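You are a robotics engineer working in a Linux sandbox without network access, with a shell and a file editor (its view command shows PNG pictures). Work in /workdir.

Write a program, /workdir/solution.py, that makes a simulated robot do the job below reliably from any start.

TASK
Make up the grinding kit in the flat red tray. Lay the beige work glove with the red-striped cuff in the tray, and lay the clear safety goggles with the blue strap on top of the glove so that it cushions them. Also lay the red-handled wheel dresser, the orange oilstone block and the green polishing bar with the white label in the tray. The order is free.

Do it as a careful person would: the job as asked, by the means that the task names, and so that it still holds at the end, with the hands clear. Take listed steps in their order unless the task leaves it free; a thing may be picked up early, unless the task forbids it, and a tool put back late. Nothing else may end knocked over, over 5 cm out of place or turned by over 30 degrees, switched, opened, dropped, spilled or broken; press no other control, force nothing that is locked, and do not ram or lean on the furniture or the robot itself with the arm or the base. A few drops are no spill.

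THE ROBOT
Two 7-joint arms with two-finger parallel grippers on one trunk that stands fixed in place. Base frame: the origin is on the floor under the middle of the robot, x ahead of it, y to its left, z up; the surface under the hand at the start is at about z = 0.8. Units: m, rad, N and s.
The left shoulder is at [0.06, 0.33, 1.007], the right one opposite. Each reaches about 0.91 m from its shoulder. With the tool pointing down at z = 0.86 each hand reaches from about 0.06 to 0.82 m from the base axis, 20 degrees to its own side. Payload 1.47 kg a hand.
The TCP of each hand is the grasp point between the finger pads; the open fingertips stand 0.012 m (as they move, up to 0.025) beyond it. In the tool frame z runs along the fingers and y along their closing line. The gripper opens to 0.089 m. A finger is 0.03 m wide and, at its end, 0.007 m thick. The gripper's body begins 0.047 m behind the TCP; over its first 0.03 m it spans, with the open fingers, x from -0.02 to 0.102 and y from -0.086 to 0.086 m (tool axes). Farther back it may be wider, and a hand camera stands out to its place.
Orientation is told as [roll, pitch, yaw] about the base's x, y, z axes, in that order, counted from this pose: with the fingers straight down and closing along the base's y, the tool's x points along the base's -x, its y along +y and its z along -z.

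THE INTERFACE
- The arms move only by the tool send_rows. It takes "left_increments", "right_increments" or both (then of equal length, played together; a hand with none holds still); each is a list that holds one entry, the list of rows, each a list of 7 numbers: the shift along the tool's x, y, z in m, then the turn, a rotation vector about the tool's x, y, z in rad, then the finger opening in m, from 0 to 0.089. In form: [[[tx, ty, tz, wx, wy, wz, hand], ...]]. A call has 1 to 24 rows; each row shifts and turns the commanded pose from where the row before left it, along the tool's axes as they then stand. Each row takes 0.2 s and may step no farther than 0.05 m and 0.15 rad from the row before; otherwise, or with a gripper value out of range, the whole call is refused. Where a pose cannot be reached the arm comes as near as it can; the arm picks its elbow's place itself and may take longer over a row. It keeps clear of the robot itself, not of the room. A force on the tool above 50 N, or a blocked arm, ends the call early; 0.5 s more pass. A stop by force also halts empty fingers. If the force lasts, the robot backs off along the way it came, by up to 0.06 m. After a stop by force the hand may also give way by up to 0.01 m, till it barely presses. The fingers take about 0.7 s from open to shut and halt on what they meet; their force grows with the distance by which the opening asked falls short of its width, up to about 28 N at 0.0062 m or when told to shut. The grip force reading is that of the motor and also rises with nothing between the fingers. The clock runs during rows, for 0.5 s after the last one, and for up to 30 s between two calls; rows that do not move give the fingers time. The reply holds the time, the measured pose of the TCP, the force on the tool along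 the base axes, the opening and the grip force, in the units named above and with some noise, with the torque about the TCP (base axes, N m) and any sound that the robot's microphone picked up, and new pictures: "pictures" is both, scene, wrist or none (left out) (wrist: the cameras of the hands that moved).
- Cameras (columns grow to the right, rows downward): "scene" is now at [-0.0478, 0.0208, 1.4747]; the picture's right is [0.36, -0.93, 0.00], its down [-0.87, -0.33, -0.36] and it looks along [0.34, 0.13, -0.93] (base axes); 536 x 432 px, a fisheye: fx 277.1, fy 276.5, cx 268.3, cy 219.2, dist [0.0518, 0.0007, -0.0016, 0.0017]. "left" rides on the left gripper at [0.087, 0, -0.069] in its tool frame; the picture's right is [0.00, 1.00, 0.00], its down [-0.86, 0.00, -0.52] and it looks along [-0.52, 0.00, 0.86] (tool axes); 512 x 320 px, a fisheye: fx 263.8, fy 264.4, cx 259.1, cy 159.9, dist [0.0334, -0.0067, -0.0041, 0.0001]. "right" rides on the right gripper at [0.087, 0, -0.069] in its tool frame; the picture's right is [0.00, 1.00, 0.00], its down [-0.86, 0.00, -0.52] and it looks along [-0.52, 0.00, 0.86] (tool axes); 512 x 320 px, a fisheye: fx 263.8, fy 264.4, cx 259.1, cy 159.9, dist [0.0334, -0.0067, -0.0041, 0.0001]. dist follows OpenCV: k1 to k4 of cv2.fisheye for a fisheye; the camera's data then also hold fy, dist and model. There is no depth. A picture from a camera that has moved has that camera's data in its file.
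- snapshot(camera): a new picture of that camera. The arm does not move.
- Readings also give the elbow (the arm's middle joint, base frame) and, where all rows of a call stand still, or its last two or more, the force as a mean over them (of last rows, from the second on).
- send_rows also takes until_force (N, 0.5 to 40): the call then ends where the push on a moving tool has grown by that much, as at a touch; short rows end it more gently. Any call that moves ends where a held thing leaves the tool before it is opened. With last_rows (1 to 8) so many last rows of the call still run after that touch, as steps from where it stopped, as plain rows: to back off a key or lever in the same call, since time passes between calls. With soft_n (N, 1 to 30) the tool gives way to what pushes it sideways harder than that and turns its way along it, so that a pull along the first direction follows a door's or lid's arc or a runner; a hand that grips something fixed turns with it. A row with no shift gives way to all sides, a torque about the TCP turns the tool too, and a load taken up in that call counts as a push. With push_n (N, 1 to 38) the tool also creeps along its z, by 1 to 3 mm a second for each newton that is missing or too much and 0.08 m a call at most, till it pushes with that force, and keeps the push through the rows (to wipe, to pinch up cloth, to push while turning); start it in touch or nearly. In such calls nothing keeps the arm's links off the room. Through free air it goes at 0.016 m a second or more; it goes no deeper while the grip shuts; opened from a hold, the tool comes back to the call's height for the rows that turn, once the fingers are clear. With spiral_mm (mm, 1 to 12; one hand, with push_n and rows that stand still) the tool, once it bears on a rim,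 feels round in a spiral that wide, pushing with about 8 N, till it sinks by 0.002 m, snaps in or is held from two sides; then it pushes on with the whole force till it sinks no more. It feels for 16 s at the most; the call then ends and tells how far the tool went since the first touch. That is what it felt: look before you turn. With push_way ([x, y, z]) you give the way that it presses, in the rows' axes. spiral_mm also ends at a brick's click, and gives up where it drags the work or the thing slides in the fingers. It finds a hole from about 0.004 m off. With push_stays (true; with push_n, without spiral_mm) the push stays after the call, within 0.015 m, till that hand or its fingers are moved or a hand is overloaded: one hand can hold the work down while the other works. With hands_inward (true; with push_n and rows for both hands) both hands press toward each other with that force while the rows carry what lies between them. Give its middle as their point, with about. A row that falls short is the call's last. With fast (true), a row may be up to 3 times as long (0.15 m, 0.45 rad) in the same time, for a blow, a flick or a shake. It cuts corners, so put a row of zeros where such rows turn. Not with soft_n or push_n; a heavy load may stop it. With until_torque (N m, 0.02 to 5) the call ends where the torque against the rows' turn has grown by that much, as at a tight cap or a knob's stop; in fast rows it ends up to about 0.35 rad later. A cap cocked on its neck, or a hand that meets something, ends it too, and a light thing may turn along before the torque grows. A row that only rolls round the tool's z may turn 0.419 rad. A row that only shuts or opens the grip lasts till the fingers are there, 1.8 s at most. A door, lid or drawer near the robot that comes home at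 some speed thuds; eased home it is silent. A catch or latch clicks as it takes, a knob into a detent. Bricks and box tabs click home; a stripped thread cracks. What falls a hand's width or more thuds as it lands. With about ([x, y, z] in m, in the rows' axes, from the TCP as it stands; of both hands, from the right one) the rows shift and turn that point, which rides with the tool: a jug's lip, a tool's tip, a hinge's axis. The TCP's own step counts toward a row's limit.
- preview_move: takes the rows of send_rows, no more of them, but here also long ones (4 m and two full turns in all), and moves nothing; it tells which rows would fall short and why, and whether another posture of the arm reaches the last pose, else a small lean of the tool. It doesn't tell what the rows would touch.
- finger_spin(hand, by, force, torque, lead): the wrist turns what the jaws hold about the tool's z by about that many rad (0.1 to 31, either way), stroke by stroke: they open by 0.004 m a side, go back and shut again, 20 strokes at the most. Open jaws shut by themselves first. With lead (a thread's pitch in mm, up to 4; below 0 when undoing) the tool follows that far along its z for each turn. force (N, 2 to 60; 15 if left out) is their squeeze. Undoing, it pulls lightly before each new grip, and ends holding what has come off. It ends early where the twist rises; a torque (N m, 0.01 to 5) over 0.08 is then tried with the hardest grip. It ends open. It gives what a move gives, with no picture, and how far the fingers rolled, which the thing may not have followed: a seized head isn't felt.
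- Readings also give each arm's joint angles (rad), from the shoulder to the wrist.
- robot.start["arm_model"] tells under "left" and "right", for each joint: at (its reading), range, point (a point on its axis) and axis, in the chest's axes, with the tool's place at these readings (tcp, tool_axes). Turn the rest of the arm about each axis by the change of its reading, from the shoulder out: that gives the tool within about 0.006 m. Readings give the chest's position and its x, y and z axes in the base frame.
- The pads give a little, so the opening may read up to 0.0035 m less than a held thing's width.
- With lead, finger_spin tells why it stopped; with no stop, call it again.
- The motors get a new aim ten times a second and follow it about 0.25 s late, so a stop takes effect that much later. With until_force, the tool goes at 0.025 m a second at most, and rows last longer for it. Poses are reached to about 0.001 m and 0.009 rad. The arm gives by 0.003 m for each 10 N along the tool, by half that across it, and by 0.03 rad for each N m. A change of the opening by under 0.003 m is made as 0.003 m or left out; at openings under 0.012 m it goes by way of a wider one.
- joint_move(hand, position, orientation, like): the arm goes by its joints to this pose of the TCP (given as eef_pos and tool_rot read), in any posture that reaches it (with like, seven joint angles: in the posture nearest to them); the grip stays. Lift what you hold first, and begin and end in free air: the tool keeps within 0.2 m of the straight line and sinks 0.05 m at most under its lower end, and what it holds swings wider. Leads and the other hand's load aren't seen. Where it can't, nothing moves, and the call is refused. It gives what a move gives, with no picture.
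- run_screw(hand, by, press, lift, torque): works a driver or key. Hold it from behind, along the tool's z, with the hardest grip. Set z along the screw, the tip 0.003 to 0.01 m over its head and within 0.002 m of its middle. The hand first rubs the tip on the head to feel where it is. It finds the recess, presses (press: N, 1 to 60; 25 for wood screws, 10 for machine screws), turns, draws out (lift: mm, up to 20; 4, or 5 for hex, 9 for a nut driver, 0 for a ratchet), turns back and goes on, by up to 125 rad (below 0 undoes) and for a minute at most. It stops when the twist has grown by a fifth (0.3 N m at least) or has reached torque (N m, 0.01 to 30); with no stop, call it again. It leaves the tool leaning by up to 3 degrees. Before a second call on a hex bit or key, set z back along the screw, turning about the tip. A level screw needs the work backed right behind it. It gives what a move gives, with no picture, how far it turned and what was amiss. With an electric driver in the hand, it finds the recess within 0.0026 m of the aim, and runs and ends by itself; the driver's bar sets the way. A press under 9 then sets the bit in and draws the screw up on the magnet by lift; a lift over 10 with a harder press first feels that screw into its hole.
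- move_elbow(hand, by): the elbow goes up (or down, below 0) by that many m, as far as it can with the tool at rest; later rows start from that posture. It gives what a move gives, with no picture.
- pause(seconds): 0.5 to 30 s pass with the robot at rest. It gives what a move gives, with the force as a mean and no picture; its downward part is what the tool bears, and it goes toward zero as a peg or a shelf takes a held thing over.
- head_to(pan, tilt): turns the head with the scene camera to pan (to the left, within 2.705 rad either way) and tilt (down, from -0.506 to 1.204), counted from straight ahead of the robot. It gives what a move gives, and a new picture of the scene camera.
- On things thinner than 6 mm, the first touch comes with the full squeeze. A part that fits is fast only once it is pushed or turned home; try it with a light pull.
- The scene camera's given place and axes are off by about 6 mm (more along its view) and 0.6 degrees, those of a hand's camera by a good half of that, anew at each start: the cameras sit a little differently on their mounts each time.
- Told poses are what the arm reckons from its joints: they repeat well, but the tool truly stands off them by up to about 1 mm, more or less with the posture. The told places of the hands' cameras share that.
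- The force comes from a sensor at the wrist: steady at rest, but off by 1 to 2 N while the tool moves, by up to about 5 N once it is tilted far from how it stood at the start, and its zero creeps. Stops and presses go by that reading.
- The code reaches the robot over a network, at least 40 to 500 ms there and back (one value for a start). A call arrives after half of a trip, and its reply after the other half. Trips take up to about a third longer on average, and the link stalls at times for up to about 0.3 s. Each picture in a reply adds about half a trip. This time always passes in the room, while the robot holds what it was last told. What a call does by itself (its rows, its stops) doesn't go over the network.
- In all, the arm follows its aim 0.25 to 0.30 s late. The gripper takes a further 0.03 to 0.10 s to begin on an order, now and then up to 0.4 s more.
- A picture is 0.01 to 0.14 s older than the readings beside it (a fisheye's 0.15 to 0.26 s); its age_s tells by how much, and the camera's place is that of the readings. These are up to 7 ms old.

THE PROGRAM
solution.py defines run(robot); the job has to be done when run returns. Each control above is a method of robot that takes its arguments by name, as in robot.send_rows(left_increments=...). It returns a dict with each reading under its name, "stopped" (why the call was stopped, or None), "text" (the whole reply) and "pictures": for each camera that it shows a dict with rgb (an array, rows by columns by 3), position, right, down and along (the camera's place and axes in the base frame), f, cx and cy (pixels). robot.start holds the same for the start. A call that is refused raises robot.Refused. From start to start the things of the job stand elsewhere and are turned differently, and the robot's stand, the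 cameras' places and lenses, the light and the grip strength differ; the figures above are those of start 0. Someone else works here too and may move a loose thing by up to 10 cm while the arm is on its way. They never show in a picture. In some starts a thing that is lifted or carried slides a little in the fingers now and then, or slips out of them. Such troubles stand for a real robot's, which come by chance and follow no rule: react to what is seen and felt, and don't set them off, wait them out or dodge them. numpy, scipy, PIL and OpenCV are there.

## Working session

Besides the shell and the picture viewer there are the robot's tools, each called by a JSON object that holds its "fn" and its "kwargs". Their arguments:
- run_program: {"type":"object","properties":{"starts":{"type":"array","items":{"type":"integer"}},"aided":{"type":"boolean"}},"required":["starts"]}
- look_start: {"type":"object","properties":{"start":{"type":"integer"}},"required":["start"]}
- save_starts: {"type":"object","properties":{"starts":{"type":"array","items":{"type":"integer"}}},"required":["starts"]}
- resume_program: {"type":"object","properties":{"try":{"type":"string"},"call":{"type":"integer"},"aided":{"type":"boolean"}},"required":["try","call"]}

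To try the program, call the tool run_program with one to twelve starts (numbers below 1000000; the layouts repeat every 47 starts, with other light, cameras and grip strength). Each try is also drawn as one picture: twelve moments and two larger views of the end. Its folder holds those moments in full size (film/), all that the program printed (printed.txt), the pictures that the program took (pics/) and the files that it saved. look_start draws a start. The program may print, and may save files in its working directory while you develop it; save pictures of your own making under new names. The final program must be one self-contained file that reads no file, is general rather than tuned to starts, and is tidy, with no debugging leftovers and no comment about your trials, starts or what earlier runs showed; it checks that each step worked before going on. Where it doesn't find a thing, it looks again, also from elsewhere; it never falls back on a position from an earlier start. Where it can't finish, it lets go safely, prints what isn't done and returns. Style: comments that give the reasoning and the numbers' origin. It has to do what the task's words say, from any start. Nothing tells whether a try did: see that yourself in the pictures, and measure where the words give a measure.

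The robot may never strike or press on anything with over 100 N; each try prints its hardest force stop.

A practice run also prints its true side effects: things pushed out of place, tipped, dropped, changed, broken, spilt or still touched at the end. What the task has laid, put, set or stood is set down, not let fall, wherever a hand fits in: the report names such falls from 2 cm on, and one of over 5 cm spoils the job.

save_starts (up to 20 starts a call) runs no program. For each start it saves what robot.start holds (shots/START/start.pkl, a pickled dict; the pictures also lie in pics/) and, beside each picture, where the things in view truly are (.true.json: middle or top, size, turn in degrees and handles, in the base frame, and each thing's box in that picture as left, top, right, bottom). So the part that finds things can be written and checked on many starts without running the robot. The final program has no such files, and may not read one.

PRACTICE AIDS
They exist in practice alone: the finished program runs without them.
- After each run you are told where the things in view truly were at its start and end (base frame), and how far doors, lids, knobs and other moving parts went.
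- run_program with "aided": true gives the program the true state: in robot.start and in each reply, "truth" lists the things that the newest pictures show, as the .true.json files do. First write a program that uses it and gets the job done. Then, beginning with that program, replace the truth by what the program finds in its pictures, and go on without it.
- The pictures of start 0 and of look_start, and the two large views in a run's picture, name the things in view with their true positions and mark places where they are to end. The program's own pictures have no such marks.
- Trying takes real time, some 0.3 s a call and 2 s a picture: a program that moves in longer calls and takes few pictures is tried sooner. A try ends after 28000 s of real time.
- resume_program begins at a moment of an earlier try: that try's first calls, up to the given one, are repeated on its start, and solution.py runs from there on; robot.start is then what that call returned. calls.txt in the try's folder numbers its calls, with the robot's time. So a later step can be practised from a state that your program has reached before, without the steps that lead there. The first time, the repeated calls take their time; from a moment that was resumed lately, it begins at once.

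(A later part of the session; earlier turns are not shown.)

{"fn": "run_program", "kwargs": {"starts": [3,50,97,144], "aided": true}}

```text
start 3: the program ran to its end; ended at 27 s after 14 calls; force stops 0; side effects: none; picture: runs/010_start3/film.png
truly, at the start (base frame, m): work gloves middle [0.417, 0.233, 0.813], turned 174.0 degrees; tray top [0.568, -0.107, 0.802], turned -1.0 degrees; safety goggles middle [0.477, 0.438, 0.837], turned 23.0 degrees; wheel dresser middle [0.362, -0.338, 0.812], turned -168.0 degrees; oilstone middle [0.814, -0.398, 0.81], turned 107.0 degrees; polishing bar middle [0.721, 0.214, 0.815], turned 168.0 degrees; red tray middle [0.568, -0.107, 0.812], turned -1.0 degrees
truly, at the end (base frame, m): work gloves middle [0.417, 0.233, 0.813], turned 174.0 degrees; tray top [0.568, -0.107, 0.802], turned -1.0 degrees; safety goggles middle [0.416, 0.233, 0.863], turned 84.0 degrees; wheel dresser middle [0.362, -0.338, 0.812], turned -168.0 degrees; oilstone middle [0.814, -0.398, 0.81], turned 107.0 degrees; polishing bar middle [0.721, 0.214, 0.815], turned 168.0 degrees; red tray middle [0.568, -0.107, 0.812], turned -1.0 degrees
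around t 8.9 p [0.4988, 0.3876, 0.8524] r [-0.003, -0.002, -2.74] F [0.1, 0.4, -0.1] T [-0.07, 0.03, 0.01] w 0.0748 g 0.0 q [-0.035, 0.08, -0.094, 2.304, 0.007, 0.759, 0.267] STOP None
grip t 10.9 p [0.4988, 0.3876, 0.8527] r [-0.002, -0.002, -2.739] F [-0.3, 0.4, -0.1] T [-0.09, -0.02, 0.01] w 0.0464 g 28.0 q [-0.035, 0.079, -0.094, 2.306, 0.009, 0.761, 0.267] STOP None
lift t 13.2 p [0.4986, 0.3878, 0.9126] r [-0.002, -0.002, -2.74] F [0.2, 0.3, -1.1] T [-0.06, 0.02, 0.01] w 0.0464 g 27.9 q [-0.035, -0.024, -0.094, 2.232, -0.005, 0.934, 0.276] STOP None
   TRUTH safety goggles [0.477, 0.439, 0.897] 23.0 0 [0.858, 0.936]
carry t 14.8 p [0.4918, 0.3469, 0.912] r [0.0, 0.005, -2.478] F [0.2, 0.1, -1.0] T [-0.03, 0.02, 0.01] w 0.0464 g 28.1 q [0.003, -0.059, -0.04, 2.276, -0.007, 0.92, 0.63] STOP None
   TRUTH safety goggles [0.457, 0.391, 0.897] 38.0 0 [0.858, 0.936]
carry t 16.3 p [0.4848, 0.3075, 0.9129] r [0.005, -0.005, -2.202] F [0.0, 0.4, -1.4] T [-0.07, -0.02, 0.0] w 0.0464 g 27.7 q [0.035, -0.08, 0.014, 2.295, 0.01, 0.925, 0.983] STOP None
   TRUTH safety goggles [0.44, 0.34, 0.897] 53.0 0 [0.859, 0.935]
carry t 18.0 p [0.479, 0.2677, 0.9131] r [-0.002, 0.004, -1.939] F [0.2, 0.1, -0.7] T [-0.02, 0.0, 0.01] w 0.0464 g 27.7 q [0.068, -0.086, 0.08, 2.3, 0.003, 0.927, 1.347] STOP None
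   TRUTH safety goggles [0.427, 0.288, 0.898] 69.0 0 [0.859, 0.937]
carry t 19.6 p [0.472, 0.2271, 0.9132] r [0.004, 0.001, -1.667] F [0.3, 0.6, -0.7] T [-0.08, 0.02, 0.01] w 0.0464 g 27.8 q [0.099, -0.086, 0.143, 2.299, 0.012, 0.925, 1.709] STOP None
   TRUTH safety goggles [0.416, 0.232, 0.898] 84.0 0 [0.859, 0.936]
down t 22.8 p [0.4716, 0.2278, 0.8792] r [0.0, 0.002, -1.669] F [0.1, 0.4, -0.8] T [-0.06, 0.0, 0.01] w 0.0464 g 28.2 q [0.099, -0.03, 0.145, 2.347, 0.003, 0.824, 1.714] STOP stopped in row 11 (left hand): the force on the tool changed by as much as was asked; the commanded pose now lies on the row's line, as far along as the tool got
open t 24.3 p [0.4717, 0.2277, 0.8794] r [0.002, 0.002, -1.669] F [0.2, 0.5, 0.1] T [-0.07, 0.02, 0.01] w 0.0744 g 0.1 q [0.099, -0.031, 0.145, 2.347, 0.003, 0.822, 1.714] STOP None
   TRUTH safety goggles [0.416, 0.233, 0.863] 84.0 0 [0.825, 0.902]
   TRUTH work gloves [0.417, 0.233, 0.813] 174.0 0 [0.8, 0.826]

start 50: the program ran to its end; ended at 24 s after 14 calls; force stops 0; side effects: none; picture: runs/010_start50/film.png
truly, at the start (base frame, m): work gloves middle [0.417, 0.233, 0.813], turned 174.0 degrees; tray top [0.568, -0.107, 0.802], turned -1.0 degrees; safety goggles middle [0.477, 0.438, 0.837], turned 23.0 degrees; wheel dresser middle [0.362, -0.338, 0.812], turned -168.0 degrees; oilstone middle [0.814, -0.398, 0.81], turned 107.0 degrees; polishing bar middle [0.721, 0.214, 0.815], turned 168.0 degrees; red tray middle [0.568, -0.107, 0.812], turned -1.0 degrees
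truly, at the end (base frame, m): work gloves middle [0.417, 0.233, 0.813], turned 174.0 degrees; tray top [0.568, -0.107, 0.802], turned -1.0 degrees; safety goggles middle [0.417, 0.233, 0.863], turned 85.0 degrees; wheel dresser middle [0.362, -0.338, 0.812], turned -168.0 degrees; oilstone middle [0.814, -0.398, 0.81], turned 107.0 degrees; polishing bar middle [0.721, 0.214, 0.815], turned 168.0 degrees; red tray middle [0.568, -0.107, 0.812], turned -1.0 degrees
around t 8.2 p [0.4987, 0.3875, 0.8518] r [0.0, 0.0, -2.742] F [0.5, 0.0, 0.3] T [0.0, 0.07, 0.0] w 0.0748 g 0.1 q [-0.044, 0.079, -0.087, 2.307, 0.01, 0.756, 0.262] STOP None
grip t 10.1 p [0.4989, 0.3874, 0.8516] r [0.002, 0.004, -2.742] F [0.4, 0.1, 0.1] T [0.01, 0.09, 0.01] w 0.0464 g 27.7 q [-0.044, 0.077, -0.087, 2.313, 0.01, 0.749, 0.262] STOP None
lift t 12.0 p [0.4983, 0.3873, 0.9123] r [0.002, -0.002, -2.742] F [0.2, -0.2, -0.6] T [0.02, 0.01, 0.0] w 0.0464 g 27.8 q [-0.044, -0.024, -0.087, 2.234, 0.0, 0.934, 0.269] STOP None
   TRUTH safety goggles [0.476, 0.439, 0.898] 23.0 1 [0.859, 0.937]
carry t 13.4 p [0.4915, 0.3469, 0.911] r [-0.005, 0.002, -2.47] F [0.4, -0.3, -0.6] T [0.03, 0.04, -0.01] w 0.0464 g 27.2 q [-0.003, -0.056, -0.033, 2.272, -0.009, 0.925, 0.639] STOP None
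   TRUTH safety goggles [0.457, 0.391, 0.897] 39.0 1 [0.858, 0.937]
carry t 14.6 p [0.4859, 0.3077, 0.9117] r [0.004, -0.004, -2.201] F [0.8, 0.2, -0.4] T [-0.04, 0.1, -0.01] w 0.0464 g 27.7 q [0.03, -0.075, 0.021, 2.293, 0.007, 0.923, 0.986] STOP None
   TRUTH safety goggles [0.441, 0.341, 0.897] 54.0 1 [0.858, 0.937]
carry t 16.0 p [0.4776, 0.2674, 0.9108] r [0.0, 0.004, -1.943] F [0.4, 0.3, -0.2] T [-0.05, 0.05, 0.0] w 0.0464 g 27.5 q [0.065, -0.087, 0.084, 2.309, 0.005, 0.92, 1.342] STOP None
   TRUTH safety goggles [0.426, 0.288, 0.897] 69.0 1 [0.858, 0.936]
carry t 17.4 p [0.4723, 0.2276, 0.9117] r [-0.005, 0.002, -1.663] F [0.8, 0.7, -0.2] T [-0.11, 0.09, 0.0] w 0.0464 g 27.5 q [0.094, -0.079, 0.147, 2.293, 0.012, 0.93, 1.712] STOP None
   TRUTH safety goggles [0.416, 0.233, 0.898] 85.0 1 [0.859, 0.937]
down t 20.4 p [0.4726, 0.2278, 0.8776] r [0.002, 0.003, -1.665] F [0.0, 0.5, 1.1] T [-0.06, 0.05, 0.0] w 0.0464 g 27.1 q [0.094, -0.024, 0.15, 2.346, 0.0, 0.82, 1.721] STOP stopped in row 11 (left hand): the force on the tool changed by as much as was asked; the commanded pose now lies on the row's line, as far along as the tool got
open t 22.2 p [0.4726, 0.2278, 0.8776] r [0.002, 0.003, -1.665] F [0.2, 0.1, 0.7] T [-0.01, 0.03, 0.0] w 0.0744 g 0.1 q [0.094, -0.024, 0.15, 2.346, 0.0, 0.82, 1.721] STOP None
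   TRUTH safety goggles [0.417, 0.233, 0.863] 85.0 0 [0.825, 0.902]
   TRUTH work gloves [0.417, 0.233, 0.813] 174.0 0 [0.8, 0.826]

start 97: the program ran to its end; ended at 23 s after 14 calls; force stops 0; side effects: none; picture: runs/010_start97/film.png
truly, at the start (base frame, m): work gloves middle [0.417, 0.233, 0.813], turned 174.0 degrees; tray top [0.568, -0.107, 0.802], turned -1.0 degrees; safety goggles middle [0.477, 0.438, 0.837], turned 23.0 degrees; wheel dresser middle [0.362, -0.338, 0.812], turned -168.0 degrees; oilstone middle [0.814, -0.398, 0.81], turned 107.0 degrees; polishing bar middle [0.721, 0.214, 0.815], turned 168.0 degrees; red tray middle [0.568, -0.107, 0.812], turned -1.0 degrees
truly, at the end (base frame, m): work gloves middle [0.417, 0.233, 0.813], turned 174.0 degrees; tray top [0.568, -0.107, 0.802], turned -1.0 degrees; safety goggles middle [0.416, 0.233, 0.863], turned 82.0 degrees; wheel dresser middle [0.362, -0.338, 0.812], turned -168.0 degrees; oilstone middle [0.814, -0.398, 0.81], turned 107.0 degrees; polishing bar middle [0.721, 0.214, 0.815], turned 168.0 degrees; red tray middle [0.568, -0.107, 0.812], turned -1.0 degrees
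around t 8.0 p [0.4983, 0.3871, 0.8514] r [0.004, 0.004, -2.74] F [0.0, -0.1, -0.2] T [0.01, 0.0, -0.01] w 0.0747 g 0.0 q [-0.04, 0.077, -0.091, 2.314, 0.014, 0.749, 0.262] STOP None
grip t 9.8 p [0.4988, 0.3871, 0.8521] r [0.002, 0.004, -2.74] F [0.3, 0.2, 2.0] T [-0.04, -0.22, -0.01] w 0.0462 g 27.2 q [-0.04, 0.077, -0.091, 2.311, 0.012, 0.75, 0.264] STOP None
lift t 11.6 p [0.4985, 0.3873, 0.9118] r [-0.003, -0.007, -2.74] F [0.1, 0.0, -1.0] T [-0.02, 0.01, 0.0] w 0.0462 g 27.8 q [-0.038, -0.019, -0.089, 2.229, -0.005, 0.941, 0.276] STOP None
   TRUTH safety goggles [0.476, 0.439, 0.897] 23.0 1 [0.857, 0.937]
carry t 13.0 p [0.4924, 0.3469, 0.9123] r [0.004, 0.003, -2.47] F [0.0, 0.2, -0.3] T [-0.03, -0.01, 0.0] w 0.0462 g 27.7 q [-0.002, -0.058, -0.038, 2.274, -0.002, 0.922, 0.634] STOP None
   TRUTH safety goggles [0.457, 0.391, 0.897] 38.0 0 [0.859, 0.936]
carry t 14.5 p [0.4846, 0.3071, 0.9115] r [-0.003, -0.002, -2.21] F [-0.1, 0.1, -0.8] T [-0.02, -0.02, -0.01] w 0.0462 g 27.1 q [0.033, -0.075, 0.021, 2.293, 0.002, 0.927, 0.984] STOP None
   TRUTH safety goggles [0.439, 0.34, 0.897] 53.0 1 [0.857, 0.936]
carry t 15.9 p [0.4789, 0.2678, 0.9123] r [0.0, 0.0, -1.936] F [0.0, -0.2, -0.5] T [0.01, -0.01, 0.0] w 0.0459 g 27.5 q [0.065, -0.086, 0.082, 2.302, 0.009, 0.925, 1.347] STOP None
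   TRUTH safety goggles [0.426, 0.288, 0.894] 67.0 0 [0.856, 0.933]
carry t 17.3 p [0.4719, 0.2273, 0.9123] r [0.003, 0.0, -1.667] F [0.2, 0.1, -0.6] T [-0.01, 0.02, -0.01] w 0.0459 g 27.7 q [0.096, -0.086, 0.145, 2.302, 0.016, 0.922, 1.707] STOP None
   TRUTH safety goggles [0.416, 0.233, 0.894] 82.0 0 [0.856, 0.933]
down t 20.0 p [0.472, 0.2279, 0.8818] r [-0.002, 0.0, -1.669] F [-0.3, 0.3, 0.3] T [-0.01, 0.14, -0.01] w 0.0459 g 27.8 q [0.096, -0.031, 0.147, 2.34, 0.007, 0.834, 1.71] STOP stopped in row 10 (left hand): the force on the tool changed by as much as was asked; the commanded pose now lies on the row's line, as far along as the tool got
open t 21.4 p [0.472, 0.2279, 0.8818] r [-0.002, 0.0, -1.669] F [-0.1, 0.2, 0.1] T [-0.02, -0.01, 0.0] w 0.0744 g 0.0 q [0.096, -0.033, 0.147, 2.34, 0.007, 0.834, 1.71] STOP None
   TRUTH safety goggles [0.416, 0.233, 0.863] 82.0 0 [0.825, 0.902]
   TRUTH work gloves [0.417, 0.233, 0.813] 174.0 0 [0.8, 0.826]

start 144: the program ran to its end; ended at 26 s after 14 calls; force stops 0; side effects: none; picture: runs/010_start144/film.png
truly, at the start (base frame, m): work gloves middle [0.417, 0.233, 0.813], turned 174.0 degrees; tray top [0.568, -0.107, 0.802], turned -1.0 degrees; safety goggles middle [0.477, 0.438, 0.837], turned 23.0 degrees; wheel dresser middle [0.362, -0.338, 0.812], turned -168.0 degrees; oilstone middle [0.814, -0.398, 0.81], turned 107.0 degrees; polishing bar middle [0.721, 0.214, 0.815], turned 168.0 degrees; red tray middle [0.568, -0.107, 0.812], turned -1.0 degrees
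truly, at the end (base frame, m): work gloves middle [0.417, 0.233, 0.813], turned 174.0 degrees; tray top [0.568, -0.107, 0.802], turned -1.0 degrees; safety goggles middle [0.416, 0.233, 0.863], turned 84.0 degrees; wheel dresser middle [0.362, -0.338, 0.812], turned -168.0 degrees; oilstone middle [0.814, -0.398, 0.81], turned 107.0 degrees; polishing bar middle [0.721, 0.214, 0.815], turned 168.0 degrees; red tray middle [0.568, -0.107, 0.812], turned -1.0 degrees
around t 8.5 p [0.4987, 0.3875, 0.8521] r [-0.002, 0.004, -2.74] F [0.2, -0.2, 0.0] T [0.02, 0.03, 0.01] w 0.0749 g 0.0 q [-0.047, 0.077, -0.084, 2.311, 0.005, 0.752, 0.267] STOP None
grip t 10.3 p [0.4989, 0.3875, 0.8525] r [0.003, 0.002, -2.74] F [0.1, 0.1, 0.1] T [0.0, 0.0, 0.01] w 0.0464 g 27.9 q [-0.049, 0.077, -0.084, 2.309, 0.014, 0.754, 0.26] STOP None
lift t 12.5 p [0.498, 0.3875, 0.9125] r [0.005, 0.0, -2.74] F [0.1, 0.0, -0.7] T [-0.02, -0.01, 0.0] w 0.0464 g 27.4 q [-0.049, -0.028, -0.084, 2.238, 0.002, 0.93, 0.269] STOP None
   TRUTH safety goggles [0.476, 0.439, 0.897] 23.0 0 [0.859, 0.936]
carry t 14.0 p [0.4923, 0.3472, 0.9116] r [-0.005, 0.0, -2.477] F [0.1, -0.1, -1.1] T [0.0, 0.01, 0.0] w 0.0464 g 27.3 q [-0.009, -0.054, -0.03, 2.269, -0.007, 0.93, 0.63] STOP None
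   TRUTH safety goggles [0.458, 0.392, 0.897] 38.0 1 [0.857, 0.936]
carry t 15.5 p [0.4847, 0.3072, 0.9132] r [-0.003, 0.002, -2.204] F [0.1, -0.2, -0.7] T [0.01, 0.0, 0.0] w 0.0464 g 27.8 q [0.026, -0.08, 0.03, 2.293, 0.0, 0.93, 0.991] STOP None
   TRUTH safety goggles [0.439, 0.341, 0.898] 53.0 1 [0.859, 0.937]
carry t 17.0 p [0.4787, 0.2673, 0.9124] r [0.0, -0.007, -1.934] F [-0.1, 0.0, -0.6] T [0.0, -0.04, 0.01] w 0.0464 g 27.3 q [0.056, -0.086, 0.087, 2.302, 0.017, 0.927, 1.34] STOP None
   TRUTH safety goggles [0.426, 0.287, 0.897] 69.0 1 [0.858, 0.937]
carry t 18.5 p [0.4721, 0.2284, 0.9127] r [0.002, 0.0, -1.674] F [0.2, 0.1, -0.9] T [-0.01, 0.01, 0.0] w 0.0464 g 27.3 q [0.089, -0.086, 0.152, 2.3, 0.016, 0.923, 1.698] STOP None
   TRUTH safety goggles [0.416, 0.234, 0.897] 84.0 1 [0.859, 0.936]
down t 21.6 p [0.4717, 0.2277, 0.8786] r [0.002, 0.0, -1.665] F [0.4, -0.1, 0.5] T [0.01, 0.04, 0.0] w 0.0464 g 27.3 q [0.089, -0.03, 0.155, 2.347, 0.005, 0.82, 1.716] STOP stopped in row 11 (left hand): the force on the tool changed by as much as was asked; the commanded pose now lies on the row's line, as far along as the tool got
open t 23.1 p [0.4717, 0.2277, 0.8786] r [0.002, 0.0, -1.665] F [0.2, 0.0, 0.2] T [0.0, 0.02, 0.01] w 0.0742 g 0.1 q [0.089, -0.03, 0.155, 2.347, 0.005, 0.822, 1.716] STOP None
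   TRUTH safety goggles [0.416, 0.233, 0.863] 84.0 0 [0.825, 0.902]
   TRUTH work gloves [0.417, 0.233, 0.813] 174.0 0 [0.8, 0.826]
```

```bash
cd /workdir; cat > dev/pr.sh <<'E'
for d in $(ls -d runs/* | tail -${1:-1}); do echo "## $d"; sed 's/ q \[[^]]*\]//; s/ T \[[^]]*\]//; s/STOP None//; s/(left hand)//' $d/printed.txt | cut -c1-${2:-170}; done
E
bash dev/pr.sh 4
```

```text
## runs/010_start144
around t 8.5 p [0.4987, 0.3875, 0.8521] r [-0.002, 0.004, -2.74] F [0.2, -0.2, 0.0] w 0.0749 g 0.0 
grip t 10.3 p [0.4989, 0.3875, 0.8525] r [0.003, 0.002, -2.74] F [0.1, 0.1, 0.1] w 0.0464 g 27.9 
lift t 12.5 p [0.498, 0.3875, 0.9125] r [0.005, 0.0, -2.74] F [0.1, 0.0, -0.7] w 0.0464 g 27.4 
   TRUTH safety goggles [0.476, 0.439, 0.897] 23.0 0 [0.859, 0.936]
carry t 14.0 p [0.4923, 0.3472, 0.9116] r [-0.005, 0.0, -2.477] F [0.1, -0.1, -1.1] w 0.0464 g 27.3 
   TRUTH safety goggles [0.458, 0.392, 0.897] 38.0 1 [0.857, 0.936]
carry t 15.5 p [0.4847, 0.3072, 0.9132] r [-0.003, 0.002, -2.204] F [0.1, -0.2, -0.7] w 0.0464 g 27.8 
   TRUTH safety goggles [0.439, 0.341, 0.898] 53.0 1 [0.859, 0.937]
carry t 17.0 p [0.4787, 0.2673, 0.9124] r [0.0, -0.007, -1.934] F [-0.1, 0.0, -0.6] w 0.0464 g 27.3 
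   TRUTH safety goggles [0.426, 0.287, 0.897] 69.0 1 [0.858, 0.937]
carry t 18.5 p [0.4721, 0.2284, 0.9127] r [0.002, 0.0, -1.674] F [0.2, 0.1, -0.9] w 0.0464 g 27.3 
   TRUTH safety goggles [0.416, 0.234, 0.897] 84.0 1 [0.859, 0.936]
down t 21.6 p [0.4717, 0.2277, 0.8786] r [0.002, 0.0, -1.665] F [0.4, -0.1, 0.5] w 0.0464 g 27.3 STOP stopped in row 11 : the force on the tool changed by as much as was 
open t 23.1 p [0.4717, 0.2277, 0.8786] r [0.002, 0.0, -1.665] F [0.2, 0.0, 0.2] w 0.0742 g 0.1 
   TRUTH safety goggles [0.416, 0.233, 0.863] 84.0 0 [0.825, 0.902]
   TRUTH work gloves [0.417, 0.233, 0.813] 174.0 0 [0.8, 0.826]
## runs/010_start3
around t 8.9 p [0.4988, 0.3876, 0.8524] r [-0.003, -0.002, -2.74] F [0.1, 0.4, -0.1] w 0.0748 g 0.0 
grip t 10.9 p [0.4988, 0.3876, 0.8527] r [-0.002, -0.002, -2.739] F [-0.3, 0.4, -0.1] w 0.0464 g 28.0 
lift t 13.2 p [0.4986, 0.3878, 0.9126] r [-0.002, -0.002, -2.74] F [0.2, 0.3, -1.1] w 0.0464 g 27.9 
   TRUTH safety goggles [0.477, 0.439, 0.897] 23.0 0 [0.858, 0.936]
carry t 14.8 p [0.4918, 0.3469, 0.912] r [0.0, 0.005, -2.478] F [0.2, 0.1, -1.0] w 0.0464 g 28.1 
   TRUTH safety goggles [0.457, 0.391, 0.897] 38.0 0 [0.858, 0.936]
carry t 16.3 p [0.4848, 0.3075, 0.9129] r [0.005, -0.005, -2.202] F [0.0, 0.4, -1.4] w 0.0464 g 27.7 
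   TRUTH safety goggles [0.44, 0.34, 0.897] 53.0 0 [0.859, 0.935]
carry t 18.0 p [0.479, 0.2677, 0.9131] r [-0.002, 0.004, -1.939] F [0.2, 0.1, -0.7] w 0.0464 g 27.7 
   TRUTH safety goggles [0.427, 0.288, 0.898] 69.0 0 [0.859, 0.937]
carry t 19.6 p [0.472, 0.2271, 0.9132] r [0.004, 0.001, -1.667] F [0.3, 0.6, -0.7] w 0.0464 g 27.8 
   TRUTH safety goggles [0.416, 0.232, 0.898] 84.0 0 [0.859, 0.936]
down t 22.8 p [0.4716, 0.2278, 0.8792] r [0.0, 0.002, -1.669] F [0.1, 0.4, -0.8] w 0.0464 g 28.2 STOP stopped in row 11 : the force on the tool changed by as much as was 
open t 24.3 p [0.4717, 0.2277, 0.8794] r [0.002, 0.002, -1.669] F [0.2, 0.5, 0.1] w 0.0744 g 0.1 
   TRUTH safety goggles [0.416, 0.233, 0.863] 84.0 0 [0.825, 0.902]
   TRUTH work gloves [0.417, 0.233, 0.813] 174.0 0 [0.8, 0.826]
## runs/010_start50
around t 8.2 p [0.4987, 0.3875, 0.8518] r [0.0, 0.0, -2.742] F [0.5, 0.0, 0.3] w 0.0748 g 0.1 
grip t 10.1 p [0.4989, 0.3874, 0.8516] r [0.002, 0.004, -2.742] F [0.4, 0.1, 0.1] w 0.0464 g 27.7 
lift t 12.0 p [0.4983, 0.3873, 0.9123] r [0.002, -0.002, -2.742] F [0.2, -0.2, -0.6] w 0.0464 g 27.8 
   TRUTH safety goggles [0.476, 0.439, 0.898] 23.0 1 [0.859, 0.937]
carry t 13.4 p [0.4915, 0.3469, 0.911] r [-0.005, 0.002, -2.47] F [0.4, -0.3, -0.6] w 0.0464 g 27.2 
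   TRUTH safety goggles [0.457, 0.391, 0.897] 39.0 1 [0.858, 0.937]
carry t 14.6 p [0.4859, 0.3077, 0.9117] r [0.004, -0.004, -2.201] F [0.8, 0.2, -0.4] w 0.0464 g 27.7 
   TRUTH safety goggles [0.441, 0.341, 0.897] 54.0 1 [0.858, 0.937]
carry t 16.0 p [0.4776, 0.2674, 0.9108] r [0.0, 0.004, -1.943] F [0.4, 0.3, -0.2] w 0.0464 g 27.5 
   TRUTH safety goggles [0.426, 0.288, 0.897] 69.0 1 [0.858, 0.936]
carry t 17.4 p [0.4723, 0.2276, 0.9117] r [-0.005, 0.002, -1.663] F [0.8, 0.7, -0.2] w 0.0464 g 27.5 
   TRUTH safety goggles [0.416, 0.233, 0.898] 85.0 1 [0.859, 0.937]
down t 20.4 p [0.4726, 0.2278, 0.8776] r [0.002, 0.003, -1.665] F [0.0, 0.5, 1.1] w 0.0464 g 27.1 STOP stopped in row 11 : the force on the tool changed by as much as was
open t 22.2 p [0.4726, 0.2278, 0.8776] r [0.002, 0.003, -1.665] F [0.2, 0.1, 0.7] w 0.0744 g 0.1 
   TRUTH safety goggles [0.417, 0.233, 0.863] 85.0 0 [0.825, 0.902]
   TRUTH work gloves [0.417, 0.233, 0.813] 174.0 0 [0.8, 0.826]
## runs/010_start97
around t 8.0 p [0.4983, 0.3871, 0.8514] r [0.004, 0.004, -2.74] F [0.0, -0.1, -0.2] w 0.0747 g 0.0 
grip t 9.8 p [0.4988, 0.3871, 0.8521] r [0.002, 0.004, -2.74] F [0.3, 0.2, 2.0] w 0.0462 g 27.2 
lift t 11.6 p [0.4985, 0.3873, 0.9118] r [-0.003, -0.007, -2.74] F [0.1, 0.0, -1.0] w 0.0462 g 27.8 
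   TRUTH safety goggles [0.476, 0.439, 0.897] 23.0 1 [0.857, 0.937]
carry t 13.0 p [0.4924, 0.3469, 0.9123] r [0.004, 0.003, -2.47] F [0.0, 0.2, -0.3] w 0.0462 g 27.7 
   TRUTH safety goggles [0.457, 0.391, 0.897] 38.0 0 [0.859, 0.936]
carry t 14.5 p [0.4846, 0.3071, 0.9115] r [-0.003, -0.002, -2.21] F [-0.1, 0.1, -0.8] w 0.0462 g 27.1 
   TRUTH safety goggles [0.439, 0.34, 0.897] 53.0 1 [0.857, 0.936]
carry t 15.9 p [0.4789, 0.2678, 0.9123] r [0.0, 0.0, -1.936] F [0.0, -0.2, -0.5] w 0.0459 g 27.5 
   TRUTH safety goggles [0.426, 0.288, 0.894] 67.0 0 [0.856, 0.933]
carry t 17.3 p [0.4719, 0.2273, 0.9123] r [0.003, 0.0, -1.667] F [0.2, 0.1, -0.6] w 0.0459 g 27.7 
   TRUTH safety goggles [0.416, 0.233, 0.894] 82.0 0 [0.856, 0.933]
down t 20.0 p [0.472, 0.2279, 0.8818] r [-0.002, 0.0, -1.669] F [-0.3, 0.3, 0.3] w 0.0459 g 27.8 STOP stopped in row 10 : the force on the tool changed by as much as was 
open t 21.4 p [0.472, 0.2279, 0.8818] r [-0.002, 0.0, -1.669] F [-0.1, 0.2, 0.1] w 0.0744 g 0.0 
   TRUTH safety goggles [0.416, 0.233, 0.863] 82.0 0 [0.825, 0.902]
   TRUTH work gloves [0.417, 0.233, 0.813] 174.0 0 [0.8, 0.826]
```

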